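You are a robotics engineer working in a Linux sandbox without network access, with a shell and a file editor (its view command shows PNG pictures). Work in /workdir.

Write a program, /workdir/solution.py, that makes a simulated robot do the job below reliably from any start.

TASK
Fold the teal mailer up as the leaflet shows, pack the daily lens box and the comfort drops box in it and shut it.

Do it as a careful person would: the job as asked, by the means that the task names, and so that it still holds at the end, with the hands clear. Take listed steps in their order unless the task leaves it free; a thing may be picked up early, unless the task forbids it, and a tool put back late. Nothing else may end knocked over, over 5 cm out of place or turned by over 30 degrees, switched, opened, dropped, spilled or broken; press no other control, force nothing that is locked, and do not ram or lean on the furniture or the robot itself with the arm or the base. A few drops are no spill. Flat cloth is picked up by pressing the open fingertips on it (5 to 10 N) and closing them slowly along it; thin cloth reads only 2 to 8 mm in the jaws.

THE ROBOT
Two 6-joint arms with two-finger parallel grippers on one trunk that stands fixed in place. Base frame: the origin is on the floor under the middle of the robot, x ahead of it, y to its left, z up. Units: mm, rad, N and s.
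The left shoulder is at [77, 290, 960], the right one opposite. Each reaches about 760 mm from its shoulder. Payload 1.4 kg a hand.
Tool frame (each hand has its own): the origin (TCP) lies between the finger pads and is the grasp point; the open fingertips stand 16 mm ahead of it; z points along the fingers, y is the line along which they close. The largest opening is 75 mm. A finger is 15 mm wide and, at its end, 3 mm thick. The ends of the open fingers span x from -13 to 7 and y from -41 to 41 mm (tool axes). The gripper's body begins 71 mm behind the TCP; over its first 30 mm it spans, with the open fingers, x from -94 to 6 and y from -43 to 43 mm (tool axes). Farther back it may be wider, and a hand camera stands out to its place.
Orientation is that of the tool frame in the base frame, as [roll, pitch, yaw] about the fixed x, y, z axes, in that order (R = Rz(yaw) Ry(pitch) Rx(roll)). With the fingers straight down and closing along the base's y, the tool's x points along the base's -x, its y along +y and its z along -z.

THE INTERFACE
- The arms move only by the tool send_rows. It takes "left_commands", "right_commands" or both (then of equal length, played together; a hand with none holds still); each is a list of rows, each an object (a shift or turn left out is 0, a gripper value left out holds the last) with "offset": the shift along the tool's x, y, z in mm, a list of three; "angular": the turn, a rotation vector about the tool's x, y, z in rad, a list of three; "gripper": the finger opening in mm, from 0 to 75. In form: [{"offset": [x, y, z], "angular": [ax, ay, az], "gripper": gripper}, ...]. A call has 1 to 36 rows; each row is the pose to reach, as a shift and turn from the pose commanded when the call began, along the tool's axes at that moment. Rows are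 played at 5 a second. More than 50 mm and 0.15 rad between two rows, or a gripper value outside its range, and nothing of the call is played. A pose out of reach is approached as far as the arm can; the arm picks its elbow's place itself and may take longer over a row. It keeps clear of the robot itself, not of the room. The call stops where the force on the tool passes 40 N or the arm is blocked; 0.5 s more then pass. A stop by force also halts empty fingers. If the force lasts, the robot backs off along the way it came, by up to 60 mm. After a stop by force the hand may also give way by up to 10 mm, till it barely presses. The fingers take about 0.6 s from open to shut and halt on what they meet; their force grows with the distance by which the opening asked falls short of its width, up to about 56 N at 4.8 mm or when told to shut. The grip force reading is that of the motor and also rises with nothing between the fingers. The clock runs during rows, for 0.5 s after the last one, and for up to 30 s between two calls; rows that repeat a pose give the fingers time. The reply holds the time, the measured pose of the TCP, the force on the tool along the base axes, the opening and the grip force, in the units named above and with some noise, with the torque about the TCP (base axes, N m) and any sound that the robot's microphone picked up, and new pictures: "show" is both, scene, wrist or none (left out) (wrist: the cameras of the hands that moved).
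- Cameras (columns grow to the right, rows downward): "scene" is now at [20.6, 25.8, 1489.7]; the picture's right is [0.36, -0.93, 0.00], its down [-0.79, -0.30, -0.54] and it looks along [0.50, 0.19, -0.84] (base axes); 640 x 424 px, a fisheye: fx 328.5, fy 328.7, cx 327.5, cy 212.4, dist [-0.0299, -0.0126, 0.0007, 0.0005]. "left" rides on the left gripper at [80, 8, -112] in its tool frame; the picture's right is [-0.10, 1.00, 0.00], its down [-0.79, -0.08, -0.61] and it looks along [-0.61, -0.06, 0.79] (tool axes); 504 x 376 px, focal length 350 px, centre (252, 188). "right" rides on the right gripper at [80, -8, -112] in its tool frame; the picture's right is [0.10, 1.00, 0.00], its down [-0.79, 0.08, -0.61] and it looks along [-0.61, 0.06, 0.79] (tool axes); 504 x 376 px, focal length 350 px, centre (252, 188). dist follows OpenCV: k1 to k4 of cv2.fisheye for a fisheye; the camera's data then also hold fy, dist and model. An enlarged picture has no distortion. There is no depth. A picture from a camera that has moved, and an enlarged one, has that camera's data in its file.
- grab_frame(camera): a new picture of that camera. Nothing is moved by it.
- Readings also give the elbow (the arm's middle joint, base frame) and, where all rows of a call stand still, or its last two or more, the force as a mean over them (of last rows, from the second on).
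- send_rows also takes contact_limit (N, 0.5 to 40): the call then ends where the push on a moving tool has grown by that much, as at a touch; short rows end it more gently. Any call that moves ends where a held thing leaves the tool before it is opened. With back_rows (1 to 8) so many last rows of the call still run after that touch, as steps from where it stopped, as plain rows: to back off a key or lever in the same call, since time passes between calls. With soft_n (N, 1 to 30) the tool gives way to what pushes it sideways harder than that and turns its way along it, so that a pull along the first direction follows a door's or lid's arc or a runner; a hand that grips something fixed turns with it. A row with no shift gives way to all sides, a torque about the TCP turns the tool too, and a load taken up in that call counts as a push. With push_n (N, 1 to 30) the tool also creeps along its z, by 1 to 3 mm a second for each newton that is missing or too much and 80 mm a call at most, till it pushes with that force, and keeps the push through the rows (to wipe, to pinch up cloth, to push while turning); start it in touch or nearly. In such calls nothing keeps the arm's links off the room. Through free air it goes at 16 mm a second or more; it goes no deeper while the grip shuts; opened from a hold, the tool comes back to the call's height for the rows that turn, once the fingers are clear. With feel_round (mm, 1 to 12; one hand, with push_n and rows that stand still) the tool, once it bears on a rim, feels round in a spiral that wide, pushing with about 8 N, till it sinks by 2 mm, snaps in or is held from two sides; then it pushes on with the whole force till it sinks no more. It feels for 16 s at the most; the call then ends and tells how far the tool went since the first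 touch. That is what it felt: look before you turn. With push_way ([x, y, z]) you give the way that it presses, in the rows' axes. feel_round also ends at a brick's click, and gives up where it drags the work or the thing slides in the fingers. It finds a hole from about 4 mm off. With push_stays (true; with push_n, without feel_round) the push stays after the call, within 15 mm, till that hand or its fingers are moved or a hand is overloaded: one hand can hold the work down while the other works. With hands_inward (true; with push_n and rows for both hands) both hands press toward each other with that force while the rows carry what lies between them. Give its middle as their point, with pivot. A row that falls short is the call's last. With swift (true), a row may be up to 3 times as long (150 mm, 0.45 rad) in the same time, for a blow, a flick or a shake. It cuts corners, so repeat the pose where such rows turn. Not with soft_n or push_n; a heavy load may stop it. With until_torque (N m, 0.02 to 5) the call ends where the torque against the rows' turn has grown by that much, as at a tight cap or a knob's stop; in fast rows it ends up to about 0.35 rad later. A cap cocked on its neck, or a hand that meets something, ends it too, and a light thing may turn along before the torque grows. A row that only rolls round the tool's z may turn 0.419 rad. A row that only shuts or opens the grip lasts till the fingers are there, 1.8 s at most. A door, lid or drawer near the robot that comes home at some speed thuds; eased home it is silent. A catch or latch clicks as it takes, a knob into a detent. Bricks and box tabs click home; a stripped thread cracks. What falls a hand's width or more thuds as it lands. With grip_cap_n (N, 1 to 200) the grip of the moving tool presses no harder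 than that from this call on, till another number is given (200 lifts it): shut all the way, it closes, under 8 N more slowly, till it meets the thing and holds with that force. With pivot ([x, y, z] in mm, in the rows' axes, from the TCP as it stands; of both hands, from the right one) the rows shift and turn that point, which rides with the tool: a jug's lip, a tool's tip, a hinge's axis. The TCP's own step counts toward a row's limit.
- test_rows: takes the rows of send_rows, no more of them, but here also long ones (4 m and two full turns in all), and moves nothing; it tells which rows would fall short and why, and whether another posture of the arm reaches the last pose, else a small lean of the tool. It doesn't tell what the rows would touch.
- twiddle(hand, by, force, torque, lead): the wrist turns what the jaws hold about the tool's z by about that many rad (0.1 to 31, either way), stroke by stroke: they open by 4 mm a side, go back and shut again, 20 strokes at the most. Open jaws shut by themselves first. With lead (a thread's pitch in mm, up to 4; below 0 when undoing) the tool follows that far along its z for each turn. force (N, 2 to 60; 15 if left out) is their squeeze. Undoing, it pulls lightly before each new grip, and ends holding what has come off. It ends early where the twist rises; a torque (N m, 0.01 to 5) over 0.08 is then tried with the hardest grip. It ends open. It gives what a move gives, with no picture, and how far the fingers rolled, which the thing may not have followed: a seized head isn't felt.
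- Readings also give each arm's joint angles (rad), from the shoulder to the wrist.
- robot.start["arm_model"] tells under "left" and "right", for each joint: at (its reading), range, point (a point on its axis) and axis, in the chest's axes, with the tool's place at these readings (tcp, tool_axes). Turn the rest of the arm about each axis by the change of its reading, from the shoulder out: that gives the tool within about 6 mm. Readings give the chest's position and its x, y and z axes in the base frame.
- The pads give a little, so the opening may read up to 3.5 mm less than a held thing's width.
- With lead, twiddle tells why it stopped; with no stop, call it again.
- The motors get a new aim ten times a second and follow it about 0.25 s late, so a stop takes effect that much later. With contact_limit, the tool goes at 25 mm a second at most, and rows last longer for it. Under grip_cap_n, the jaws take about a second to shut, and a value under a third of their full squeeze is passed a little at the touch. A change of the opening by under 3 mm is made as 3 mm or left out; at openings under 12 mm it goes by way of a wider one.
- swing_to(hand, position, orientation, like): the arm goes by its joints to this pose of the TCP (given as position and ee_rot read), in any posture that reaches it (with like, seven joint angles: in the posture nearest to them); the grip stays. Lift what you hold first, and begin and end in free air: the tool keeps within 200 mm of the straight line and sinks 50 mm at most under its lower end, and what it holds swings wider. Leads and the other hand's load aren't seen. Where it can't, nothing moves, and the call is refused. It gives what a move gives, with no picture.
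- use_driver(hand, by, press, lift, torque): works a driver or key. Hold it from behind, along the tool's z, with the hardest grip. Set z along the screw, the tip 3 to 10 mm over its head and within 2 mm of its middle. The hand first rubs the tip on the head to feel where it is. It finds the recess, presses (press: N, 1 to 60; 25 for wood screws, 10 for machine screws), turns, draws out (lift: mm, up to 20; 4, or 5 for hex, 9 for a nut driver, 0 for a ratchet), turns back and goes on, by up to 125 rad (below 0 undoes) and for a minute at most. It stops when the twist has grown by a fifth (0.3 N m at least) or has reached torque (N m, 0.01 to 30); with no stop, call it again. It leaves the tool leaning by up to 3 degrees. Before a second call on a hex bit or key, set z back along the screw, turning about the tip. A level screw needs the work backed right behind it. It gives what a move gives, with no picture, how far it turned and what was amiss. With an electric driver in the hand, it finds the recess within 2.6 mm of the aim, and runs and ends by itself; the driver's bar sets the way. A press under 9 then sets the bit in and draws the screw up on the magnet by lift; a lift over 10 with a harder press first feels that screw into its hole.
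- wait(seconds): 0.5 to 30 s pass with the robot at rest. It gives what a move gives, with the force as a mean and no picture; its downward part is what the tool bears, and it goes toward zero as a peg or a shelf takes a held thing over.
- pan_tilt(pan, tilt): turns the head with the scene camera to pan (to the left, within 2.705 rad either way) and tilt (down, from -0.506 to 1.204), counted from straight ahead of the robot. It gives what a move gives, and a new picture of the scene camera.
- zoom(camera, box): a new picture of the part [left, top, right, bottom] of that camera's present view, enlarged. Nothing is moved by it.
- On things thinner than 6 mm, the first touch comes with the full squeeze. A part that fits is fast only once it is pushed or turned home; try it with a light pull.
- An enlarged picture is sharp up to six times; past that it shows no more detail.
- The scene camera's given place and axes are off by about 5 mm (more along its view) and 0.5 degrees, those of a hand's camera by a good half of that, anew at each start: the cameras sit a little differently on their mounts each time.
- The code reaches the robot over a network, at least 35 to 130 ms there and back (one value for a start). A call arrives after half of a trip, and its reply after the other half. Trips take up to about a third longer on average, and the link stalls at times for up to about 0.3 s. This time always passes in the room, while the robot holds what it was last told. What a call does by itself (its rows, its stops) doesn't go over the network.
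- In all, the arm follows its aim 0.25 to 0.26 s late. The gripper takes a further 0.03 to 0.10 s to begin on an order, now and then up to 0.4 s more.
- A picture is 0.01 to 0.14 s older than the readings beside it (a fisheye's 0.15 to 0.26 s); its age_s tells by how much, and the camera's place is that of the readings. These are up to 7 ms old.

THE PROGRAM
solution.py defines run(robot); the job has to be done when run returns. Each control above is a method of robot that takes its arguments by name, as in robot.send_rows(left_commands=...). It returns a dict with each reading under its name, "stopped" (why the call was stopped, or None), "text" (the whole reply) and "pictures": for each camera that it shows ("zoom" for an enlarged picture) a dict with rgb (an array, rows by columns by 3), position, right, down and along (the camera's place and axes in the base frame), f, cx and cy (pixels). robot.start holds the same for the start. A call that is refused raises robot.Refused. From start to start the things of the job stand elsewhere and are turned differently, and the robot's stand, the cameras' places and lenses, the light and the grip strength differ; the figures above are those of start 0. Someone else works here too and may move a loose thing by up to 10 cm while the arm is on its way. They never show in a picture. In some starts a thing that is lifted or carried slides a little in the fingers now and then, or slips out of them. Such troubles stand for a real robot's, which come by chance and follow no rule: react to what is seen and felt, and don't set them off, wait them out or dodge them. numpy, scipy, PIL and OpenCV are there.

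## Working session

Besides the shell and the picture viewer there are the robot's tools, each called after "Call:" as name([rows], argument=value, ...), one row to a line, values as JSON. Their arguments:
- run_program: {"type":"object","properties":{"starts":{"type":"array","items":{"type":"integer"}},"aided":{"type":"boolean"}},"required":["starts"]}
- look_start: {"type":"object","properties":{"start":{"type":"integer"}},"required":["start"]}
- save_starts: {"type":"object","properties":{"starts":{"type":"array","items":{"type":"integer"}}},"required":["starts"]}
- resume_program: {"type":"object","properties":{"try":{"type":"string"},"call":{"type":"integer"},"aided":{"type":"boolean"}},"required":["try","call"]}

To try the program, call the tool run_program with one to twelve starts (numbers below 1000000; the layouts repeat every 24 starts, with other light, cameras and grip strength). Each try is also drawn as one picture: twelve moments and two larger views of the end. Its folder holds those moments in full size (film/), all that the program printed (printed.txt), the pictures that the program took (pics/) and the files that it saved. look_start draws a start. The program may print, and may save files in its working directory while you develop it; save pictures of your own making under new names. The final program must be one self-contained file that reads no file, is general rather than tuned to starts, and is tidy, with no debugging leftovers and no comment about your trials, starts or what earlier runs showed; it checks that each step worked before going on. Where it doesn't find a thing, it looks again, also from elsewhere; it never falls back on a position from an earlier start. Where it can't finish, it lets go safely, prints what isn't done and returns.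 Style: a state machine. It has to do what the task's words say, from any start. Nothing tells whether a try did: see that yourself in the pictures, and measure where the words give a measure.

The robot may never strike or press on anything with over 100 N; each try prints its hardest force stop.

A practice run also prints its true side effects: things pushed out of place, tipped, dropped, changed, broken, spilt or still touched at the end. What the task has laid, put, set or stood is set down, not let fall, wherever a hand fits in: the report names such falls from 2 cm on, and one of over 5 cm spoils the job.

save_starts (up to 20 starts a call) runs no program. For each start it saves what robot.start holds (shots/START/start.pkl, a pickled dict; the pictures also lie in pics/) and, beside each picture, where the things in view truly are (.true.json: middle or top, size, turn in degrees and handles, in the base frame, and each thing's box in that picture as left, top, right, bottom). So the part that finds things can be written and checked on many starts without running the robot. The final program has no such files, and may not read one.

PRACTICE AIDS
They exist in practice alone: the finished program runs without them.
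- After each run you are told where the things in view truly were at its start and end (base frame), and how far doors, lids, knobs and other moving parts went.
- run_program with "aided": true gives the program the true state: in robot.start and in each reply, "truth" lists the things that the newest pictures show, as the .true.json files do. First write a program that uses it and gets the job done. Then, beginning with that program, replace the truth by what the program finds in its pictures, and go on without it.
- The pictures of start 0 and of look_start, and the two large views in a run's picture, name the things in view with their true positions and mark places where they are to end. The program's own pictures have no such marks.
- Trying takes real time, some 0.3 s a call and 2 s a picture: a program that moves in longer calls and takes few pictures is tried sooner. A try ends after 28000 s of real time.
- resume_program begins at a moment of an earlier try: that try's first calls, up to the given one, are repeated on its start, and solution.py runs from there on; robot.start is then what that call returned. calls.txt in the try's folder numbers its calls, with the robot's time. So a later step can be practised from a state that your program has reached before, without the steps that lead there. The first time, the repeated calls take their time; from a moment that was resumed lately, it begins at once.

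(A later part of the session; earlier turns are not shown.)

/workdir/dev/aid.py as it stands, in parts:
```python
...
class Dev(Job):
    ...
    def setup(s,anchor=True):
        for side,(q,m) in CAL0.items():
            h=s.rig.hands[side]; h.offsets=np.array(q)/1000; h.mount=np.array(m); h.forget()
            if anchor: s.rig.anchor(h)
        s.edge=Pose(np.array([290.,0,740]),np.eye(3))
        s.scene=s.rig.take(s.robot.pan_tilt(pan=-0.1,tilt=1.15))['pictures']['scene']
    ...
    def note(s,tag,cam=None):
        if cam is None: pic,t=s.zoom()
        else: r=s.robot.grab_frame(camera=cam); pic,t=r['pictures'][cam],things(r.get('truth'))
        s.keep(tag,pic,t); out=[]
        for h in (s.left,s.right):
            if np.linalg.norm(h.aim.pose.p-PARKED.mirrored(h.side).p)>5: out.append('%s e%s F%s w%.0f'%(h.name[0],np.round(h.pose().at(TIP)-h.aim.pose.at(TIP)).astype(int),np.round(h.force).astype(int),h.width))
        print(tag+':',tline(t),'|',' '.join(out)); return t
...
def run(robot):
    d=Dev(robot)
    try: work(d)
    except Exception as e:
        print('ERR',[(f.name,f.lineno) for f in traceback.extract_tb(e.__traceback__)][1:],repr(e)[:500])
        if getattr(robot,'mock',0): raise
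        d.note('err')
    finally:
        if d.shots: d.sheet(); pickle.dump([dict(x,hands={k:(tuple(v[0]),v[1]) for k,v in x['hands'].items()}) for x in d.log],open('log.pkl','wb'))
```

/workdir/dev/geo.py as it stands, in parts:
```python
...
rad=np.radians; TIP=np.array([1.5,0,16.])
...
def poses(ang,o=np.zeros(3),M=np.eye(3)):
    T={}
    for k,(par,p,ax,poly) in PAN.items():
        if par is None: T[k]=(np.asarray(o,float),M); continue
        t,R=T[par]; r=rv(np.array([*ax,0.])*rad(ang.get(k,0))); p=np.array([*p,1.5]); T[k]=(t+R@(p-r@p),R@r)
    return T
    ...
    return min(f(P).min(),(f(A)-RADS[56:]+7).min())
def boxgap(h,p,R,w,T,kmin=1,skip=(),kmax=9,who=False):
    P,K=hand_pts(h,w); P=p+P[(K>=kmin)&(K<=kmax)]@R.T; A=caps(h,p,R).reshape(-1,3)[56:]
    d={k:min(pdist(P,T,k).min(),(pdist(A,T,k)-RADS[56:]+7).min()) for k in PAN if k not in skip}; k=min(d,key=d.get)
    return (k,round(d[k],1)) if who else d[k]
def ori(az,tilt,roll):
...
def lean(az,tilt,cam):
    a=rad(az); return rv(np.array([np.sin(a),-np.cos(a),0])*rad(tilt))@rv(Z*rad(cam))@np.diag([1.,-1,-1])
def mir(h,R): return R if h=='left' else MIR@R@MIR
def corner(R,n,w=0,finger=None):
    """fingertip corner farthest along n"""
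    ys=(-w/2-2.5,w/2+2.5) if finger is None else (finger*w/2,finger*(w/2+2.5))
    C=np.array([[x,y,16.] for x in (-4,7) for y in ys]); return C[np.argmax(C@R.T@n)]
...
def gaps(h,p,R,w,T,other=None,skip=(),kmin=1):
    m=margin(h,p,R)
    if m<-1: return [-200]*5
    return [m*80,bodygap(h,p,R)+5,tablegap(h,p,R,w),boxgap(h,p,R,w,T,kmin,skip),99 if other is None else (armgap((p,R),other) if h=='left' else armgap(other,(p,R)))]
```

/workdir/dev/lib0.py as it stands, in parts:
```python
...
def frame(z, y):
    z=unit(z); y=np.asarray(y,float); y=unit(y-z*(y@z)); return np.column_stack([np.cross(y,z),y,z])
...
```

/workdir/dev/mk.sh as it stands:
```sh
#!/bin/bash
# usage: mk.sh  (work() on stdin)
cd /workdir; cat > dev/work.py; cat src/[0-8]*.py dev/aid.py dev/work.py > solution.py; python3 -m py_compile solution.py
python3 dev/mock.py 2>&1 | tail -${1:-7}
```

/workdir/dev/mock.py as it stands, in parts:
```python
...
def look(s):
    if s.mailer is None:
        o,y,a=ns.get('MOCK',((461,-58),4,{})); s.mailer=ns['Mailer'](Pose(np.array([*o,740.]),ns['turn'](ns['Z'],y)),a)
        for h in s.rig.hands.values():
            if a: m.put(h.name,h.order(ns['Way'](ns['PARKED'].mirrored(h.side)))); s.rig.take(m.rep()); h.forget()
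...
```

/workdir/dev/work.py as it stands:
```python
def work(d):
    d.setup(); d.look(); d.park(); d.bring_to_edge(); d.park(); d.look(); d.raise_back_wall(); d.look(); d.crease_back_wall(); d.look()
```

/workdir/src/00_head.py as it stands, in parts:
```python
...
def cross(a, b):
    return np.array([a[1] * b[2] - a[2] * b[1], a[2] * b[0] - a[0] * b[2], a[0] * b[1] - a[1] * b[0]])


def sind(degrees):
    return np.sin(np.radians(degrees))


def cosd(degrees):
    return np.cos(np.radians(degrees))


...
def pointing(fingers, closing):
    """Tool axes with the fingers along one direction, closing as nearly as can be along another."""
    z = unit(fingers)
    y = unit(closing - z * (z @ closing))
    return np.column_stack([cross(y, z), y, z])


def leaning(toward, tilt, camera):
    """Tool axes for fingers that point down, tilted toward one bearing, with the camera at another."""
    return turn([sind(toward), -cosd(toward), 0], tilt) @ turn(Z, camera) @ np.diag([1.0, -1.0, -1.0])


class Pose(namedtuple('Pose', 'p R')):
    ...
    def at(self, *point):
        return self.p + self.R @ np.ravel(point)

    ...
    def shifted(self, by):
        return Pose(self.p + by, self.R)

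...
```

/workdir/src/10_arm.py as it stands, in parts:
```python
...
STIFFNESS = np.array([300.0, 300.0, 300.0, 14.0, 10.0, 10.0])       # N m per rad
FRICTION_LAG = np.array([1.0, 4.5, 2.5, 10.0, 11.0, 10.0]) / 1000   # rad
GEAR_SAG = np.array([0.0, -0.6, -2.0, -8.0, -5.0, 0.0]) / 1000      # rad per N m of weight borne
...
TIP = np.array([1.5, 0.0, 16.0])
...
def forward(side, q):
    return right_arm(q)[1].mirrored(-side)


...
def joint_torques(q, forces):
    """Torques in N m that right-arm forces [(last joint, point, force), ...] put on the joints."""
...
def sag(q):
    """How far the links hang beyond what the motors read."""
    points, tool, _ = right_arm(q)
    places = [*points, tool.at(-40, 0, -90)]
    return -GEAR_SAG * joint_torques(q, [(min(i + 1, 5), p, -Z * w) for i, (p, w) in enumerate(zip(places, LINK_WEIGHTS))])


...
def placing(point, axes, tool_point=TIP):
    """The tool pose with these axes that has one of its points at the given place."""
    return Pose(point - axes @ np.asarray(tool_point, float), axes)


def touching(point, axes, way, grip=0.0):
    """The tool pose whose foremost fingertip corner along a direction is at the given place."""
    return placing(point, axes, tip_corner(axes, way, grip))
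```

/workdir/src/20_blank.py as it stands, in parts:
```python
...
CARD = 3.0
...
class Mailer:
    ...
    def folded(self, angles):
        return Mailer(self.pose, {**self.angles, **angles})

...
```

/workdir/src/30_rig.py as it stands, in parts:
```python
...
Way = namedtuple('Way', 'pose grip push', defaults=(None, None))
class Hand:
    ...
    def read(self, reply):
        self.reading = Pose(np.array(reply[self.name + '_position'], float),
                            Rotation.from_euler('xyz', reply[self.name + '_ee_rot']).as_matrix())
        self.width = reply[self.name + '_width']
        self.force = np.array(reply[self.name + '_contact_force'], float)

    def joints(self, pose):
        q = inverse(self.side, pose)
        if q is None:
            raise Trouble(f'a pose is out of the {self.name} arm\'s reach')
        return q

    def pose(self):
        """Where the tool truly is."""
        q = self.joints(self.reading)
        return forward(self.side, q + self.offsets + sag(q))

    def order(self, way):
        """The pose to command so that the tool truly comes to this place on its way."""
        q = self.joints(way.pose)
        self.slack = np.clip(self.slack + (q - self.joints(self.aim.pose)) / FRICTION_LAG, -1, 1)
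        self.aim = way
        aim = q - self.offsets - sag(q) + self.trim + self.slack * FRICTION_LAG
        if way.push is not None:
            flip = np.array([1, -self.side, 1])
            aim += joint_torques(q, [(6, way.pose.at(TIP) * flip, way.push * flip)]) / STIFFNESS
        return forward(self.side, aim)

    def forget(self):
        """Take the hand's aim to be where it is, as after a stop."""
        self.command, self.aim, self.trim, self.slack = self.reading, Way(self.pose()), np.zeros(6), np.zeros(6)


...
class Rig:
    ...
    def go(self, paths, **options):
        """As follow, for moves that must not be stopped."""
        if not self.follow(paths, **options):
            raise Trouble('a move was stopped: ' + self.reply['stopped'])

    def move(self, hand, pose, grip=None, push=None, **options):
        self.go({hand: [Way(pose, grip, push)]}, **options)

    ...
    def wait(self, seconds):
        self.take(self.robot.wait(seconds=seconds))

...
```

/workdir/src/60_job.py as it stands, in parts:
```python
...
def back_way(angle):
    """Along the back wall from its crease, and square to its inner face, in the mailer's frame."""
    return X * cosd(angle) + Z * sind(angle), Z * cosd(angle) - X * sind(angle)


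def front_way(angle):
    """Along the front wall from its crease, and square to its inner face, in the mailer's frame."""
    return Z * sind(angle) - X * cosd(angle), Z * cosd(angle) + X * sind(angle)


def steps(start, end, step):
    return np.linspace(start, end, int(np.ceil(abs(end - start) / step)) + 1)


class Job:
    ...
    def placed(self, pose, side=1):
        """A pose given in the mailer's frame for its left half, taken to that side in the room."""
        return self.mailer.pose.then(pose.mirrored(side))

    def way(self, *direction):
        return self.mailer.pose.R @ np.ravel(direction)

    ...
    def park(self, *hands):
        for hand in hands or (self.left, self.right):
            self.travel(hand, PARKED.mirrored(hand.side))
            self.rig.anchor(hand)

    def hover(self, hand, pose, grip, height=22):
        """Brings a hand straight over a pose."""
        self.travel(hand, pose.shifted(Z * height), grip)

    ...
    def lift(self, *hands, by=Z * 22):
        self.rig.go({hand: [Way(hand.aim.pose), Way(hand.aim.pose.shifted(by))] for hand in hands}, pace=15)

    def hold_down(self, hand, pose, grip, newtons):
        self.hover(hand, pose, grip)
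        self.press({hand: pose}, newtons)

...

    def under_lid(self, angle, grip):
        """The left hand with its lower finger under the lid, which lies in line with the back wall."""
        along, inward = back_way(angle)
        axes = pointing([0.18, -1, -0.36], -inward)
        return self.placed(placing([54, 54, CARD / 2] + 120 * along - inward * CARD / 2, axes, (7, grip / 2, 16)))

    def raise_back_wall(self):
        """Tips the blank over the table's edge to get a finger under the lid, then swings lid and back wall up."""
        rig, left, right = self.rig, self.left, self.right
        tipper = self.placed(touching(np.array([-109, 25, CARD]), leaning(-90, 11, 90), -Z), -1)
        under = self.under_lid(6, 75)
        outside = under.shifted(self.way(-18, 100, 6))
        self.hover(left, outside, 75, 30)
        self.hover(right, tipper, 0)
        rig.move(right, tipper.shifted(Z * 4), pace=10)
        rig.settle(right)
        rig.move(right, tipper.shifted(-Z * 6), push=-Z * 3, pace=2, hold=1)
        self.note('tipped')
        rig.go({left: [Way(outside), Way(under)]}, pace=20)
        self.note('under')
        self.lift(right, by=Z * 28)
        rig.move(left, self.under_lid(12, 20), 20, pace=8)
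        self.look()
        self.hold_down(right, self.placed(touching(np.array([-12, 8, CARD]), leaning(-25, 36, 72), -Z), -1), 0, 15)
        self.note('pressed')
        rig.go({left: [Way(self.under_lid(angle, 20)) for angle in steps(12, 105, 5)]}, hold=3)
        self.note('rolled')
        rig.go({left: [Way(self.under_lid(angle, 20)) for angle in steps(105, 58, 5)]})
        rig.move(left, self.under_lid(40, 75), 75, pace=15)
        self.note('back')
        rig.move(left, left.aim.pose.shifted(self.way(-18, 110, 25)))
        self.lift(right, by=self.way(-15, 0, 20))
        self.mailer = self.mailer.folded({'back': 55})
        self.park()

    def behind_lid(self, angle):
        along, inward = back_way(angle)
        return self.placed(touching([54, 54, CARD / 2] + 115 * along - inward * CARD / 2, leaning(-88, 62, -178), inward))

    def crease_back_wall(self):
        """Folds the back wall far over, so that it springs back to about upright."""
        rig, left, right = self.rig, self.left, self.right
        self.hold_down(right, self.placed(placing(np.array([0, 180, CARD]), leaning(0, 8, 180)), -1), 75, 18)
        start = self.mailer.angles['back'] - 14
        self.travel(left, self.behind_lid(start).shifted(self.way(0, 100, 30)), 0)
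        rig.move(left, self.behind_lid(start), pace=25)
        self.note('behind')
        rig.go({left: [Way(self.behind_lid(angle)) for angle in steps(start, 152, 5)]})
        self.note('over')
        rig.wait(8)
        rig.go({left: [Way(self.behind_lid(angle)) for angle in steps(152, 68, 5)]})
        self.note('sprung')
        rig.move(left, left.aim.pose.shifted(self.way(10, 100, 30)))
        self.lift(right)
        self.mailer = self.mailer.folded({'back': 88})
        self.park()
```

View /workdir/runs/021_start0/sheet.png

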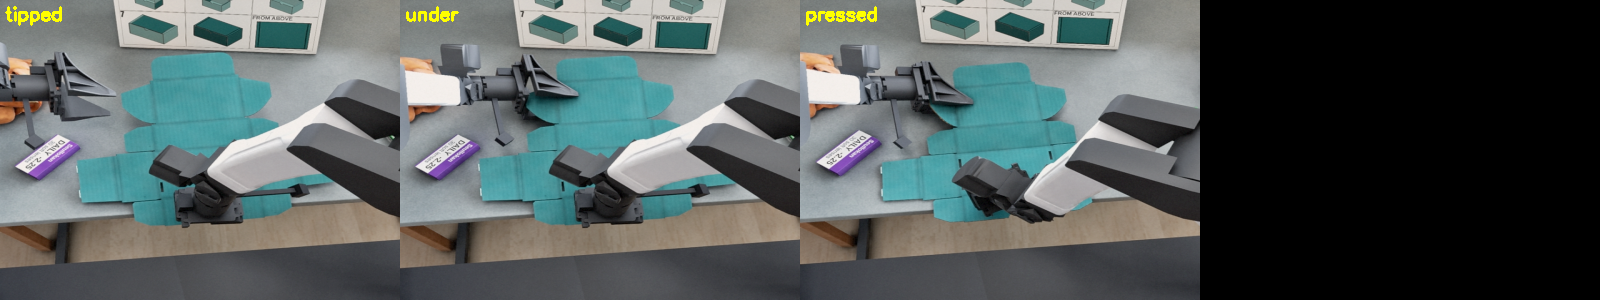

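```bash
cd /workdir; python3 - <<'EOF'
import re
s=open('src/60_job.py').read()
s=s.replace('''    def under_lid(self, angle, grip):
        """The left hand with its lower finger under the lid, which lies in line with the back wall."""
        along, inward = back_way(angle)
        axes = pointing([0.18, -1, -0.36], -inward)
        return self.placed(placing([54, 54, CARD / 2] + 120 * along - inward * CARD / 2, axes, (7, grip / 2, 16)))
''','''    def under_lid(self, angle):
        """The left hand with its lower finger under the lid, which lies in line with the back wall."""
        along, inward = back_way(angle)
        axes, grip = pointing([0.18, -1, -0.3], -inward), np.interp(angle, [45, 105], [75, 30])
        return Way(self.placed(placing([54, 54, CARD / 2] + 120 * along - inward * CARD / 2, axes, (7, grip / 2, 16))), grip)
''')
s=s.replace("under = self.under_lid(6, 75)","under = self.under_lid(7).pose")
s=s.replace("        rig.move(left, self.under_lid(12, 20), 20, pace=8)\n","")
s=s.replace("tipper.shifted(-Z * 6), push=-Z * 3","tipper.shifted(-Z * 4), push=-Z * 3")
s=s.replace("[Way(self.under_lid(angle, 20)) for angle in steps(12, 105, 5)]","[self.under_lid(angle) for angle in steps(7, 105, 5)]")
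s=s.replace("""[Way(self.under_lid(angle, 20)) for angle in steps(105, 58, 5)]})
        rig.move(left, self.under_lid(40, 75), 75, pace=15)""","""[self.under_lid(angle) for angle in steps(105, 36, 5)]})""")
open('src/60_job.py','w').write(s)
s=open('dev/aid.py').read()
s=s.replace("if getattr(robot,'mock',0): raise","if type(robot).__name__=='Mock': raise")
open('dev/aid.py','w').write(s)
EOF
cp dev/work.py /tmp/w.py; dev/mk.sh < /tmp/w.py; grep -n zoom runs/021_start0/calls.txt | head -6
```

```text
mock ok 116 calls 94 s; cpu 1.1
4:4 3.6 s zoom
11:11 9.8 s zoom
32:32 29.9 s zoom
51:51 41.0 s zoom
58:58 48.1 s zoom
69:69 59.7 s zoom
```

Call:
run_program(starts=[0], aided=true)

```text
start 0: the program ran to its end; ended at 144 s after 153 calls; force stops 0; side effects: none; picture: runs/022_start0/film.png
truly, at the start (base frame, mm): teal mailer middle [461.0, -58.0, 741.0], turned -86.0 degrees; daily lens box middle [450.0, 282.0, 750.0], turned 140.0 degrees; teal mailer inside top [465.0, -57.0, 743.0], turned -86.0 degrees; comfort drops box middle [468.0, -362.0, 749.0], turned -164.0 degrees; teal mailer left front ear middle [370.0, 45.0, 741.0], turned to -0.0 degrees (shut 90.0, open 0.0); teal mailer left inner wall middle [448.0, 131.0, 741.0], turned to 0.0 degrees (shut 90.0, open 0.0); teal mailer left wall top middle [450.0, 97.0, 741.0], turned to 0.0 degrees (shut 90.0, open 0.0); teal mailer left outer wall middle [453.0, 62.0, 741.0], turned to -0.0 degrees (shut 90.0, open 0.0); teal mailer front wall middle [376.0, -63.0, 741.0], turned to 0.0 degrees (shut 90.0, open 0.0); teal mailer left back ear middle [537.0, 56.0, 741.0], turned to 0.0 degrees (shut 90.0, open 0.0); mailing box middle [617.0, -518.0, 770.0], turned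 155.0 degrees; teal mailer back wall middle [546.0, -52.0, 741.0], turned to -0.0 degrees (shut 90.0, open 0.0); teal mailer right front ear middle [384.0, -172.0, 741.0], turned to -0.0 degrees (shut 90.0, open 0.0); teal mailer left lid wing middle [623.0, 53.0, 741.0], turned to 0.0 degrees (shut 90.0, open 0.0); teal mailer right inner wall middle [473.0, -246.0, 741.0], turned to 0.0 degrees (shut 90.0, open 0.0); teal mailer right outer wall middle [469.0, -177.0, 741.0], turned to -0.0 degrees (shut 90.0, open 0.0)
truly, at the end (base frame, mm): teal mailer middle [345.0, 4.0, 741.0], turned -108.0 degrees; daily lens box middle [450.0, 282.0, 750.0], turned 140.0 degrees; teal mailer inside top [349.0, 3.0, 743.0], turned -108.0 degrees; comfort drops box middle [468.0, -362.0, 749.0], turned -164.0 degrees; teal mailer right inner wall middle [286.0, -175.0, 742.0], turned to -0.3 degrees (shut 90.0, open 0.0); teal mailer right lid wing middle [379.0, -112.0, 856.0], turned to -6.6 degrees (shut 90.0, open 0.0); teal mailer left inner wall middle [404.0, 184.0, 742.0], turned to -0.0 degrees (shut 90.0, open 0.0); teal mailer right wall top middle [297.0, -143.0, 742.0], turned to 0.5 degrees (shut 90.0, open 0.0); teal mailer left front ear middle [299.0, 134.0, 742.0], turned to 0.0 degrees (shut 90.0, open 0.0); teal mailer left wall top middle [394.0, 151.0, 742.0], turned to 0.1 degrees (shut 90.0, open 0.0); teal mailer right back ear middle [367.0, -117.0, 771.0], turned to -1.2 degrees (shut 90.0, open 0.0); teal mailer right outer wall middle [308.0, -110.0, 742.0], turned to 0.0 degrees (shut 90.0, open 0.0); teal mailer left outer wall middle [383.0, 118.0, 741.0], turned to -0.0 degrees (shut 90.0, open 0.0); teal mailer left lid wing middle [437.0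, 79.0, 856.0], turned to 4.1 degrees (shut 90.0, open 0.0); teal mailer left back ear middle [435.0, 89.0, 771.0], turned to -1.3 degrees (shut 90.0, open 0.0); mailing box middle [617.0, -518.0, 770.0], turned 155.0 degrees
truly, parts that move: teal mailer left front ear turns from 90 (shut) to 0 (open) degrees: -0 at the start, -0 to -0 on the way, 0 at the end; teal mailer left inner wall turns from 90 (shut) to 0 (open) degrees: 0 at the start, 0 to 0 on the way, -0 at the end; teal mailer left wall top turns from 90 (shut) to 0 (open) degrees: 0 at the start, 0 to 0.1 on the way, 0.1 at the end; teal mailer left outer wall turns from 90 (shut) to 0 (open) degrees: -0 at the start, -0.4 to -0 on the way, -0 at the end; teal mailer front wall turns from 90 (shut) to 0 (open) degrees: 0 at the start, -3.6 to 3.3 on the way, 0.9 at the end; teal mailer left back ear turns from 90 (shut) to 0 (open) degrees: 0 at the start, -7.8 to 0 on the way, -1.3 at the end; teal mailer back wall turns from 90 (shut) to 0 (open) degrees: -0 at the start, -0.5 to 140 on the way, 89.4 at the end; teal mailer right front ear turns from 90 (shut) to 0 (open) degrees: -0 at the start, -0 to 2 on the way, 1.2 at the end
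look: M(461,-58,741) y4 t0  | l e[0 0 0] F[ 0  0 -1] w75 r e[0 0 0] F[-1  0  0] w75
look: M(461,-58,741) y4 t0  | 
look: M(382,-5,742) y1 t0  | l e[-2  1 -1] F[ 0  0 -2] w0 r e[ 1 -3 -1] F[ 0  0 -3] w0
look: M(381,-2,742) y1 t0  | l e[1 2 0] F[ 0  0 -3] w0 r e[ 0 -1  0] F[ 0  0 -2] w0
look: M(380,-1,742) y0 t0  | l e[0 2 0] F[-1  0 -2] w0 r e[ 1  1 -1] F[ 0  1 -3] w0
look: M(380,-1,742) y0 t0  | 
tipped: M(377,-1,763) y0 t13 front=-3 | l e[ 1 -1  0] F[-2  0  2] w75 r e[ 0  0 -1] F[0 0 4] w0
under: M(377,-2,764) y0 t13 front=-4 | l e[-2  3 -2] F[-4  1  2] w75 r e[ 0  0 -1] F[0 0 5] w0
look: M(379,-2,754) y0 t6 Lw=3 Rfe=2 | l e[-1  2 -2] F[-5  0  2] w75 r e[1 2 0] F[ 0  0 -2] w0
pressed: M(382,-1,741) y0 t0 Lw=14 lid=3 back=10 | l e[ 1  2 -3] F[-2  1  1] w75 r e[-2 -1 -1] F[ 0 -2 16] w0
rolled: M(382,-1,741) y0 t0 Lw=4 lid=6 back=104 | l e[3 0 0] F[ 4  1 -2] w30 r e[-2 -1 -1] F[-1 -1 18] w0
back: M(382,-1,741) y0 t0 Lw=4 back=47 | l e[2 0 1] F[-4  0  1] w74 r e[-2 -1 -1] F[ 0 -1 18] w0
look: M(382,-1,741) y0 t0  | 
behind: M(382,-2,742) y0 t0 Lw=5 back=57 | l e[-4 -1 -1] F[-5  0  2] w0 r e[-2  0 -2] F[ 1 -3 21] w75
over: M(378,0,742) y1 t0 Lw=4 lid=18 Rbe=-4 Lbe=-4 Rw=-8 back=138 | l e[2 0 4] F[2 2 6] w0 r e[-2  1 -2] F[ 0 -3 18] w75
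sprung: M(378,0,742) y1 t0 Rbe=-2 Rw=-4 Lbe=-2 back=135 Lw=4 lid=9 | l e[1 1 0] F[-5  0  2] w0 r e[-2  1 -2] F[ 0 -3 18] w75
look: M(345,4,741) y-18 t0 Rw=-7 Lw=4 |
```

View /workdir/runs/022_start0/sheet.png

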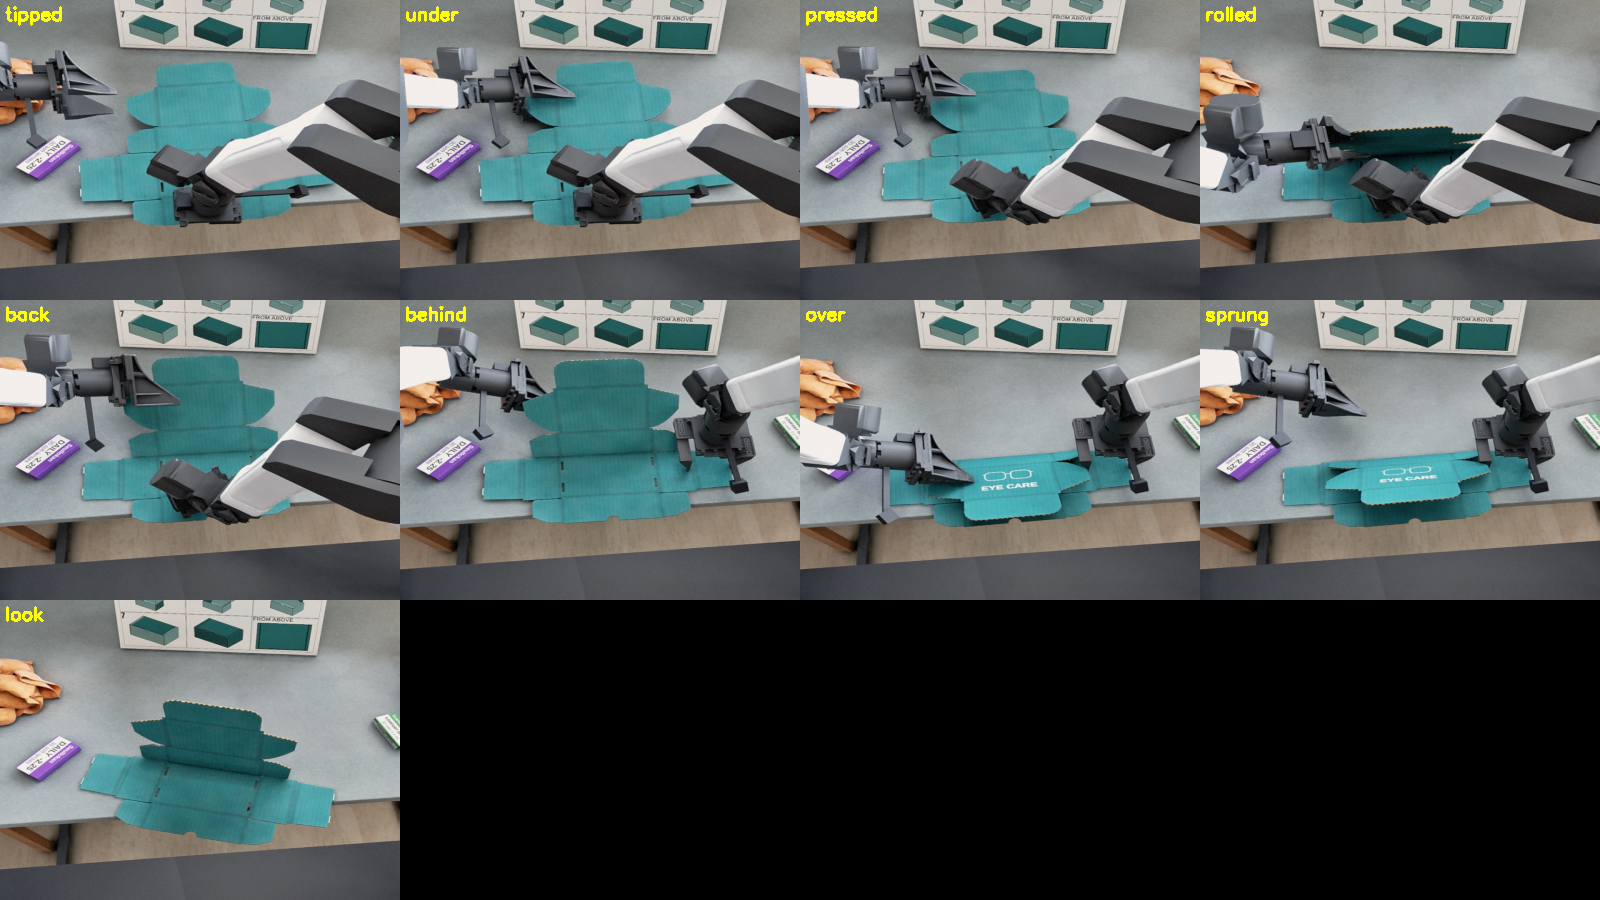

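```bash
cd /workdir; cat > /tmp/t.py <<'EOF'
exec(open('/workdir/dev/geo.py').read())
o=np.array([378,0,740.])
for v,args,w in ((180,(-90,30,-90),75),(190,(-90,25,-90),75),(190,(-90,32,-90),75),(185,(-45,20,135),75),(185,(-135,15,-135),75),(185,(-135,28,-135),75),(190,(-90,25,90),75),(190,(0,8,180),45),(188,(-120,28,-120),75)):
    R=mir('right',lean(*args)); p=o+[0,-v,3]-R@TIP
    g=np.min([gaps('right',p,R,w,poses({'B':th,'lid':l},o),skip=('Ro','Ri','Rt')) for th in range(50,156,8) for l in (0,15)],0)
    print(v,args,np.round(g), (p+R@[1.5,w/2,16]-o).round(), (p+R@[1.5,-w/2,16]-o).round())
EOF
python3 /tmp/t.py; grep -n -E "zoom|swing" runs/022_start0/calls.txt | tr '\n' ';'
```

```text
180 (-90, 30, -90) [ 42. 186.  17.  35.  99.] [  38. -180.    3.] [ -38. -180.    3.]
190 (-90, 25, -90) [ 41. 188.  23.  31.  99.] [  38. -190.    3.] [ -38. -190.    3.]
190 (-90, 32, -90) [ 47. 186.  13.  47.  99.] [  38. -190.    3.] [ -38. -190.    3.]
185 (-45, 20, 135) [ 66. 132.  42.  -1.  99.] [ -27. -158.    3.] [  27. -212.    3.]
185 (-135, 15, -135) [ 61. 174.  33.  20.  99.] [  27. -158.    3.] [ -27. -212.    3.]
185 (-135, 28, -135) [ 44. 200.  20.  26.  99.] [  27. -158.    3.] [ -27. -212.    3.]
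190 (-90, 25, 90) [ 59. 186.  40.   2.  99.] [ -38. -190.    3.] [  38. -190.    3.]
190 (0, 8, 180) [ 84. 109.  45.  16.  99.] [   0. -168.    3.] [   0. -212.    3.]
188 (-120, 28, -120) [ 58. 201.  20.  41.  99.] [  32. -169.    3.] [ -32. -207.    3.]
1:1 1.3 s swing_to;2:2 2.1 s swing_to;4:4 3.6 s zoom;7:7 7.0 s swing_to;10:10 9.5 s swing_to;11:11 9.6 s zoom;32:32 29.9 s zoom;51:51 41.0 s zoom;66:66 50.1 s zoom;69:69 53.7 s swing_to;72:72 57.4 s swing_to;73:73 57.5 s zoom;88:88 71.2 s zoom;91:91 73.6 s zoom;94:94 75.0 s zoom;103:103 81.1 s zoom;106:106 86.8 s zoom;109:109 90.5 s zoom;116:116 97.7 s swing_to;119:119 103.5 s swing_to;120:120 103.6 s zoom;135:135 116.0 s zoom;138:138 121.8 s zoom;142:142 134.8 s zoom;149:149 140.9 s swing_to;152:152 144.1 s swing_to;153:153 144.2 s zoom;
```

```bash
cd /workdir; python3 - <<'EOF'
s=open('src/60_job.py').read()
s=s.replace("placing(np.array([0, 180, CARD]), leaning(0, 8, 180))","placing(np.array([0, 185, CARD]), leaning(-100, 29, -100))")
s=s.replace("steps(start, 152, 5)]})\n        self.note('over')\n        rig.wait(8)","steps(start, 152, 5)]})\n        self.note('over')\n        rig.wait(12)")
s=s.rstrip()+'''

    # ------------------------------------------------------------ front wall

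    def outside_front(self, angle, push=0.0):
        """The right hand astride the front wall, its near finger against the wall's outer face."""
        tilt, lean, grip = (np.interp(angle, [30, 60, 90, 120, 150], row) for row in
                            ([30, 28, 20, 15, 10], [22, 25, 28, 30, 30], [75, 75, 50, 30, 30]))
        along, inward = front_way(angle)
        down = X * sind(tilt) - Z * cosd(tilt)
        axes = pointing(down * cosd(lean) + Y * sind(lean), cross(Y, down))
        rim = [-54, -22, CARD / 2] + 62 * along - inward * CARD / 2
        tip = rim + 18 * (down if angle < 90 - tilt else -along)
        return Way(self.placed(placing(tip, axes, (7, grip / 2, 16))), grip, self.way(inward * push))

    def crease_front_wall(self):
        """Hooks the overhanging front wall and folds it far over, so that it springs back to about upright."""
        rig, left, right = self.rig, self.left, self.right
        self.hold_down(left, self.placed(touching(np.array([14, 45, CARD]), leaning(-74, 41, 90), -Z)), 0, 18)
        hooked = self.outside_front(0).pose
        beside = hooked.shifted(self.way(-14, 0, 2))
        self.hover(right, beside, 75, 35)
        rig.go({right: [Way(beside), Way(hooked)]}, pace=8)
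        self.note('hooked')
        rig.go({right: [self.outside_front(angle, 3) for angle in steps(0, 60, 5)]})
        self.note('60')
        rig.go({right: [self.outside_front(angle, 3) for angle in steps(60, 105, 5)]})
        self.note('105')
        rig.go({right: [self.outside_front(angle, 3) for angle in steps(105, 150, 5)]})
        self.note('over')
        rig.wait(12)
        rig.go({right: [self.outside_front(angle) for angle in steps(150, 70, 5)]})
        self.note('sprung')
        self.lift(right, by=self.way(-10, -10, 45))
        self.lift(left, by=self.way(0, 25, 25))
        self.mailer = self.mailer.folded({'front': 88})
        self.park()


'''
open('src/60_job.py','w').write(s)
EOF
dev/mk.sh <<'EOF'
MOCK=((380,0),0,{'back':50})
def work(d):
    d.setup(); d.look(); d.mailer.angles['back']=48; d.crease_back_wall(); d.look(); d.crease_front_wall(); d.look()
EOF
```

```text
mock ok 81 calls 70 s; cpu 0.9
```

Call:
resume_program(try="runs/022_start0", call=119, aided=true)

```text
start 0: the program ran to its end; ended at 211 s after 78 calls; force stops 0; side effects: none; picture: runs/023_start0/film.png
truly, at the start (base frame, mm): teal mailer middle [461.0, -58.0, 741.0], turned -86.0 degrees; daily lens box middle [450.0, 282.0, 750.0], turned 140.0 degrees; teal mailer inside top [465.0, -57.0, 743.0], turned -86.0 degrees; comfort drops box middle [468.0, -362.0, 749.0], turned -164.0 degrees; teal mailer left front ear middle [370.0, 45.0, 741.0], turned to -0.0 degrees (shut 90.0, open 0.0); teal mailer left inner wall middle [448.0, 131.0, 741.0], turned to 0.0 degrees (shut 90.0, open 0.0); teal mailer left wall top middle [450.0, 97.0, 741.0], turned to 0.0 degrees (shut 90.0, open 0.0); teal mailer left outer wall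 middle [453.0, 62.0, 741.0], turned to -0.0 degrees (shut 90.0, open 0.0); teal mailer front wall middle [376.0, -63.0, 741.0], turned to 0.0 degrees (shut 90.0, open 0.0); teal mailer left back ear middle [537.0, 56.0, 741.0], turned to 0.0 degrees (shut 90.0, open 0.0); mailing box middle [617.0, -518.0, 770.0], turned 155.0 degrees; teal mailer back wall middle [546.0, -52.0, 741.0], turned to -0.0 degrees (shut 90.0, open 0.0); teal mailer right front ear middle [384.0, -172.0, 741.0], turned to -0.0 degrees (shut 90.0, open 0.0); teal mailer left lid wing middle [623.0, 53.0, 741.0], turned to 0.0 degrees (shut 90.0, open 0.0); teal mailer right inner wall middle [473.0, -246.0, 741.0], turned to 0.0 degrees (shut 90.0, open 0.0); teal mailer right outer wall middle [469.0, -177.0, 741.0], turned to -0.0 degrees (shut 90.0, open 0.0)
truly, at the end (base frame, mm): teal mailer middle [397.0, -1.0, 741.0], turned -83.0 degrees; daily lens box middle [450.0, 282.0, 750.0], turned 140.0 degrees; teal mailer inside top [401.0, -1.0, 743.0], turned -83.0 degrees; comfort drops box middle [468.0, -362.0, 749.0], turned -164.0 degrees; teal mailer left inner wall middle [375.0, 186.0, 742.0], turned to 0.1 degrees (shut 90.0, open 0.0); teal mailer right inner wall middle [419.0, -189.0, 742.0], turned to 0.2 degrees (shut 90.0, open 0.0); teal mailer left wall top middle [379.0, 152.0, 742.0], turned to 0.2 degrees (shut 90.0, open 0.0); teal mailer right front ear middle [338.0, -118.0, 766.0], turned to 1.3 degrees (shut 90.0, open 0.0); teal mailer right wall top middle [415.0, -155.0, 742.0], turned to -0.2 degrees (shut 90.0, open 0.0); teal mailer left lid wing middle [447.0, 105.0, 856.0], turned to 12.8 degrees (shut 90.0, open 0.0); teal mailer left front ear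 middle [312.0, 98.0, 765.0], turned to 0.0 degrees (shut 90.0, open 0.0); teal mailer left outer wall middle [383.0, 118.0, 742.0], turned to 0.1 degrees (shut 90.0, open 0.0); teal mailer right outer wall middle [411.0, -121.0, 742.0], turned to 0.0 degrees (shut 90.0, open 0.0); teal mailer left back ear middle [444.0, 114.0, 771.0], turned to -1.1 degrees (shut 90.0, open 0.0); teal mailer right lid wing middle [476.0, -93.0, 856.0], turned to 0.0 degrees (shut 90.0, open 0.0); teal mailer right back ear middle [469.0, -102.0, 771.0], turned to -1.1 degrees (shut 90.0, open 0.0)
truly, parts that move: teal mailer left front ear turns from 90 (shut) to 0 (open) degrees: -0 at the start, -0 to -0 on the way, 0 at the end; teal mailer left inner wall turns from 90 (shut) to 0 (open) degrees: 0 at the start, 0 to 0.1 on the way, 0.1 at the end; teal mailer left wall top turns from 90 (shut) to 0 (open) degrees: 0 at the start, 0 to 0.2 on the way, 0.2 at the end; teal mailer left outer wall turns from 90 (shut) to 0 (open) degrees: -0 at the start, -0.5 to 0.1 on the way, 0.1 at the end; teal mailer front wall turns from 90 (shut) to 0 (open) degrees: 0 at the start, -3.6 to 92.1 on the way, 52.3 at the end; teal mailer left back ear turns from 90 (shut) to 0 (open) degrees: 0 at the start, -7.4 to 0 on the way, -1.1 at the end; teal mailer back wall turns from 90 (shut) to 0 (open) degrees: -0 at the start, -0.5 to 139.8 on the way, 79.6 at the end; teal mailer right front ear turns from 90 (shut) to 0 (open) degrees: -0 at the start, -0 to 3.7 on the way, 1.3 at the end
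look: M(382,-1,741) y0 t0  | 
behind: M(383,0,751) y-1 t6 Lw=18 Ro=5 back=42 Rfe=4 | l e[-3 -1  1] F[1 2 2] w0 r e[-1  0 -1] F[-1 -6 25] w75
over: M(383,0,742) y-1 t0 Lw=13 lid=21 Rbe=-4 Lbe=-4 back=138 | l e[3 1 3] F[2 2 5] w0 r e[-1  0 -1] F[ 0 -4 25] w75
sprung: M(383,0,742) y-1 t0 Lw=13 lid=8 back=82 | l e[ 0  1 -1] F[-5  2  1] w0 r e[-1  0 -1] F[ 0 -4 25] w75
look: M(383,0,741) y-1 t0 Lw=13 | 
hooked: M(383,0,741) y-1 t0 back=82 Lw=13 lid=8 | l e[-4  6 -7] F[-1  0 20] w0 r e[ 0  0 -1] F[-1 -2  2] w75
60: M(387,-2,741) y2 t0 front=48 back=81 Lw=13 lid=8 | l e[-2  5 -6] F[ 1 -2 14] w0 r e[-2 -4 -1] F[-4  0 -5] w75
105: M(390,-2,741) y3 t0 front=81 back=80 Lw=13 lid=8 | l e[-1  6 -6] F[ 1 -1 13] w0 r e[-4 -3 -3] F[-8 -3  3] w40
over: M(396,-1,741) y6 t0 front=92 back=80 Lw=13 lid=8 | l e[ 0  7 -6] F[ 2 -1 13] w0 r e[-16  -4  -4] F[-11  -4   7] w30
sprung: M(397,-1,741) y7 t0 front=52 back=80 Lw=13 lid=8 | l e[ 0  7 -6] F[ 0  0 16] w0 r e[-2 -2 -1] F[1 2 0] w67
look: M(397,-1,741) y7 t0 Lw=13 |
```

View /workdir/runs/023_start0/sheet.png

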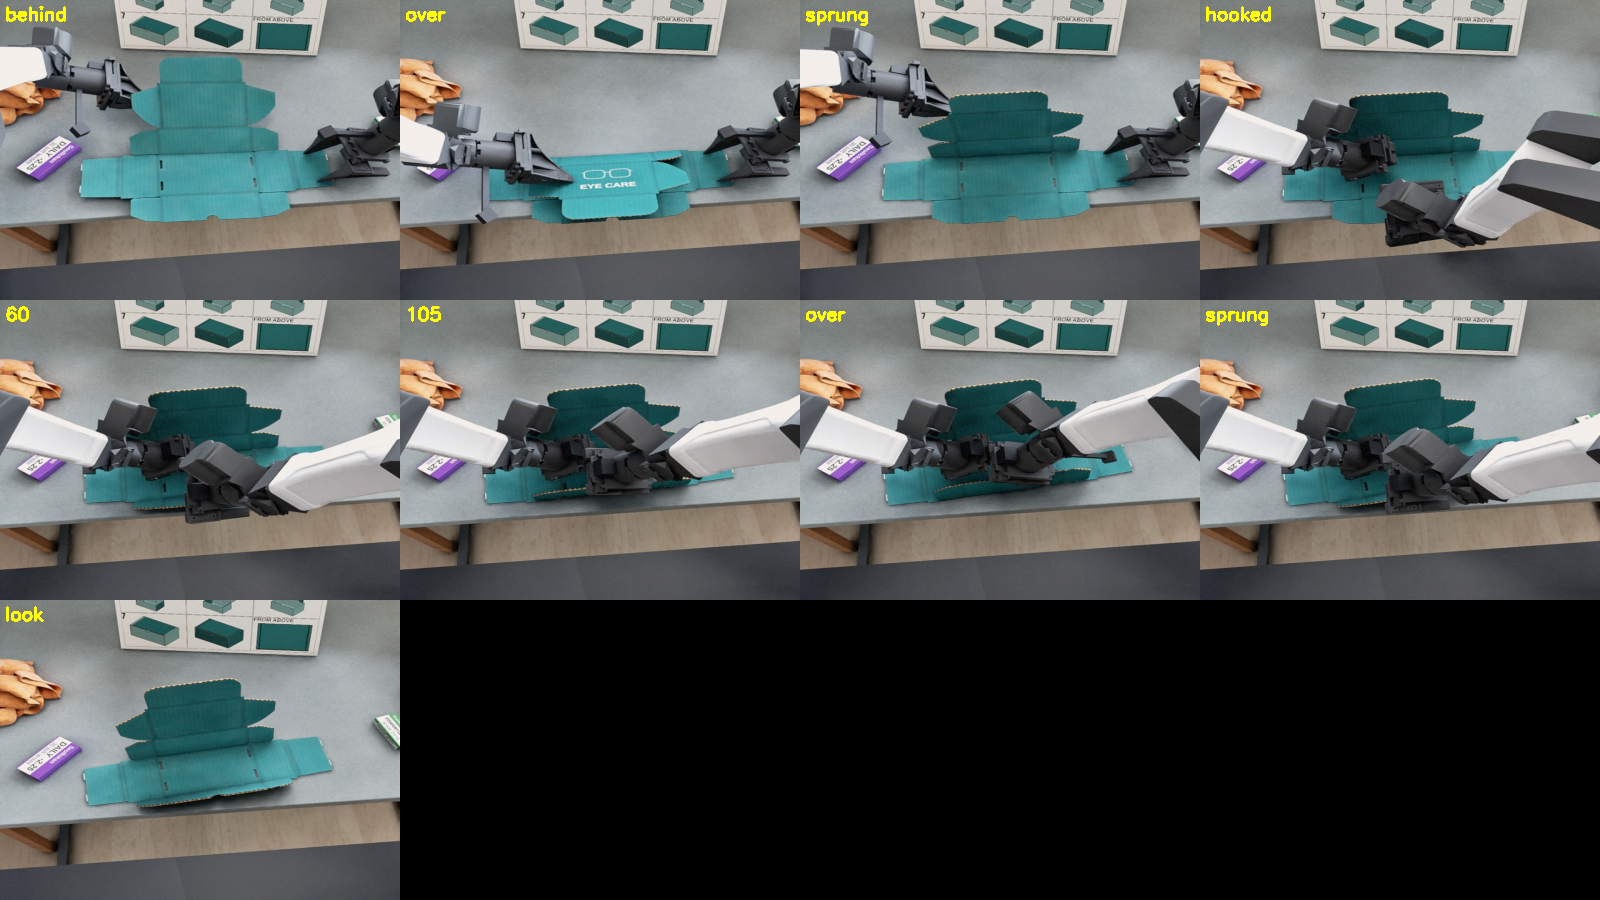

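```bash
cd /workdir; cat > /tmp/t.py <<'EOF'
exec(open('/workdir/dev/geo.py').read())
o=np.array([380,0,740.])
Ra=mir('right',lean(-100,29,-100)); A=(o+[0,-185,3]-Ra@TIP,Ra)
for r0,v,az,tilt,cam in ((152,58,-95,62,175),(152,58,-105,65,165),(152,58,-100,55,170),(152,58,-110,68,160)):
  print(r0,v,az,tilt,cam)
  for th in (35,47,70,100,125,146):
    a=rad(th); r=X*np.cos(a)+Z*np.sin(a); n=-X*np.sin(a)+Z*np.cos(a); R=lean(az,tilt,cam); x=o+[54,v,1.5]+r0*r-1.5*n; p=x-R@corner(R,n)
    T=poses({'B':th},o); print('  ',th,np.round(gaps('left',p,R,0,T,A,skip=('lid','T'))),boxgap('left',p,R,0,T,who=True),end='')
  print()
print('front')
def Fp(th,t,be,w,v,D):
    a=rad(th); r=-X*np.cos(a)+Z*np.sin(a); n=X*np.sin(a)+Z*np.cos(a); e=rad(90-t); k=X*np.cos(e)-Z*np.sin(e)
    R=frame(k*np.cos(rad(be))+Y*np.sin(rad(be)),np.cross(Y,k)); P=o+[-54,v,1.5]+62*r-1.5*n+D*(k if th<90-t else -r)
    return P-R@[7,w/2,16],R
for v,pv,bes in ((-22,45,(25,28,30,30)),(-22,30,(35,40,42,42)),(-22,25,(40,45,48,48))):
  R=lean(-74,44,90); A=(o+[16,pv,3]-R@corner(R,-Z),R)
  for k,be in zip([(60,28,75,18),(90,20,50,12),(120,15,30,9),(142,10,30,8)],bes):
    P=Fp(k[0],k[1],be,k[2],v,k[3]); T=poses({'B':88,'lid':3,'F':k[0],'Lw':5},o)
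    print(pv,k[0],np.round(gaps('right',*P,k[2],T,A,skip=('F',),kmin=0)),np.round(gaps('left',*A,0,T,skip=('base',))),boxgap('left',*A,0,T,who=True))
EOF
python3 /tmp/t.py
```

```text
152 58 -95 62 175Traceback (most recent call last):
  File "/tmp/t.py", line 8, in <module>
    T=poses({'B':th},o); print('  ',th,np.round(gaps('left',p,R,0,T,A,skip=('lid','T'))),boxgap('left',p,R,0,T,who=True),end='')
                                                                                         ~~~~~~^^^^^^^^^^^^^^^^^^^^^^^^^
  File "<string>", line 63, in boxgap
  File "<string>", line 47, in caps
  File "<string>", line 5, in chain
TypeError: 'NoneType' object is not subscriptable
```

```bash
cd /workdir; sed -i "s/^def boxgap(h,p,R,w,T,kmin=1,skip=(),kmax=9,who=False):/def boxgap(h,p,R,w,T,kmin=1,skip=(),kmax=9,who=False):\n    if ik(h,p,R) is None: return ('reach',-99) if who else -99/; s/return (k,round(d\[k\],1)) if who/return (k,int(round(d[k]))) if who/" dev/geo.py; sed -i 's/np.round(gaps(\(.*\)skip=(.lid.,.T.)))/np.round(gaps(\1skip=("lid","T"))).astype(int)/' /tmp/t.py; python3 /tmp/t.py
```

```text
152 58 -95 62 175
   35 [-200 -200 -200 -200 -200] ('reach', -99)   47 [-200 -200 -200 -200 -200] ('reach', -99)   70 [ 37 240 144  10 247] ('Lw', 10)   100 [ 37 184 157  13 218] ('Lw', 13)   125 [ 38 118 132  14 216] ('Lw', 14)   146 [ 39  75  93  13 230] ('Lw', 13)
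152 58 -105 65 165
   35 [-200 -200 -200 -200 -200] ('reach', -99)   47 [-200 -200 -200 -200 -200] ('reach', -99)   70 [-200 -200 -200 -200 -200] ('reach', -99)   100 [ 32 205 152  15 217] ('Lw', 15)   125 [ 32 141 127  15 215] ('Lw', 15)   146 [ 32  99  88  15 228] ('Lw', 15)
152 58 -100 55 170
   35 [-200 -200 -200 -200 -200] ('reach', -99)   47 [-200 -200 -200 -200 -200] ('reach', -99)   70 [ 22 239 156  15 246] ('T', 13)   100 [ 46 198 168  18 217] ('T', 16)   125 [ 47 132 144  19 215] ('Lw', 19)   146 [ 47  85 104  19 228] ('Lw', 19)
152 58 -110 68 160
   35 [-200 -200 -200 -200 -200] ('reach', -99)   47 [-200 -200 -200 -200 -200] ('reach', -99)   70 [-200 -200 -200 -200 -200] ('reach', -99)   100 [ 13 217 146  17 216] ('Lw', 17)   125 [ 29 153 122  17 214] ('Lw', 17)   146 [ 28 113  83  15 228] ('Lw', 15)
front
45 60 [56. 79. 70. 43. 35.] [ 67. 145.  29.   8.  99.] ('Lw', 8)
45 90 [ 64. 115.  83.  48.  24.] [ 67. 145.  29.   8.  99.] ('Lw', 8)
45 120 [ 72. 142.  81.  45.  18.] [ 67. 145.  29.   6.  99.] ('Lf', 6)
45 142 [ 83. 168.  71.  12.  19.] [ 67. 145.  29.   1.  99.] ('F', 1)
30 60 [45. 79. 66. 41. 34.] [ 69. 144.  29.   3.  99.] ('T', 3)
30 90 [ 52. 114.  79.  41.  25.] [ 69. 144.  29.   3.  99.] ('T', 3)
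30 120 [ 60. 138.  76.  43.  22.] [ 69. 144.  29.   3.  99.] ('T', 3)
30 142 [ 71. 160.  65.  11.  24.] [ 69. 144.  29.   1.  99.] ('F', 1)
25 60 [40. 78. 64. 36. 35.] [ 70. 144.  29.   1.  99.] ('T', 1)
25 90 [ 48. 111.  76.  37.  26.] [ 70. 144.  29.   1.  99.] ('T', 1)
25 120 [ 56. 129.  63.  38.  26.] [ 70. 144.  29.   1.  99.] ('T', 1)
25 142 [ 66. 152.  51.  16.  26.] [ 70. 144.  29.   1.  99.] ('F', 1)
```

```bash
cd /workdir; python3 - <<'EOF'
s=open('src/30_rig.py').read()
old=s[s.index('    def order(self, way):'):s.index('    def forget(self):')]
new='''    def wanted(self, way):
        """The joint readings at which the tool is at this place on its way, and the joints' give under its push."""
        q, flip = self.joints(way.pose), np.array([1, -self.side, 1])
        torques = 0 if way.push is None else joint_torques(q, [(6, way.pose.at(TIP) * flip, way.push * flip)])
        return q - self.offsets - sag(q) - GEAR_SAG * torques + torques / STIFFNESS

    def order(self, way):
        """The pose to command so that the tool truly comes to this place on its way."""
        wanted = self.wanted(way)
        self.slack = np.clip(self.slack + (wanted - self.wanted(self.aim)) / FRICTION_LAG, -1, 1)
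        self.aim = way
        return forward(self.side, wanted + self.trim + self.slack * FRICTION_LAG)

'''
s=s.replace(old,new).replace('"""The joint readings at which the tool is at this place on its way, and the joints\' give under its push."""','"""The joint aims that would hold the tool at this place on its way, but for friction."""')
open('src/30_rig.py','w').write(s)
s=open('src/60_job.py').read()
s=s.replace("""        return self.placed(touching([54, 54, CARD / 2] + 115 * along - inward * CARD / 2, leaning(-88, 62, -178), inward))""",
"""        spot = [54, 55, CARD / 2] + np.interp(angle, [45, 100], [115, 145]) * along - inward * CARD / 2
        return self.placed(touching(spot, leaning(-88, 62, -178), inward))""")
s=s.replace("start = self.mailer.angles['back'] - 14","start = self.mailer.angles['back'] - 18")
s=s.replace("self.behind_lid(start).shifted(self.way(0, 100, 30))","self.behind_lid(start).shifted(self.way(0, 100, 0))")
s=s.replace("steps(start, 152, 5)","steps(start, 146, 5)").replace("steps(152, 68, 5)","steps(146, 68, 5)").replace("rig.wait(12)","rig.wait(30)")
s=s.replace("leaning(-100, 29, -100)), -1), 75, 18)","leaning(-100, 29, -100)), -1), 75, 16)")
s=s.replace("""        tilt, lean, grip = (np.interp(angle, [30, 60, 90, 120, 150], row) for row in
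                            ([30, 28, 20, 15, 10], [22, 25, 28, 30, 30], [75, 75, 50, 30, 30]))""",
"""        tilt, lean, grip, depth = (np.interp(angle, [30, 60, 90, 120, 145], row) for row in (
            [30, 28, 20, 15, 10], [25, 30, 34, 36, 36], [75, 75, 50, 30, 30], [18, 18, 14, 10, 9]))""")
s=s.replace("rim + 18 * (down","rim + depth * (down")
s=s.replace("np.array([14, 45, CARD]), leaning(-74, 41, 90), -Z)), 0, 18)","np.array([17, 38, CARD]), leaning(-74, 42, 90), -Z)), 0, 25)")
s=s.replace("""        rig.go({right: [self.outside_front(angle, 3) for angle in steps(0, 60, 5)]})""","""        rig.go({left: [left.aim._replace(push=self.way(-3, 0, -25))], right: [self.outside_front(angle, 5) for angle in steps(0, 60, 5)]})""")
s=s.replace("outside_front(angle, 3)","outside_front(angle, 5)").replace("steps(105, 150, 5)","steps(105, 142, 5)").replace("steps(150, 70, 5)","steps(142, 70, 5)")
open('src/60_job.py','w').write(s)
EOF
cp dev/work.py /tmp/w.py; dev/mk.sh < /tmp/w.py
```

```text
mock ok 81 calls 70 s; cpu 0.9
```

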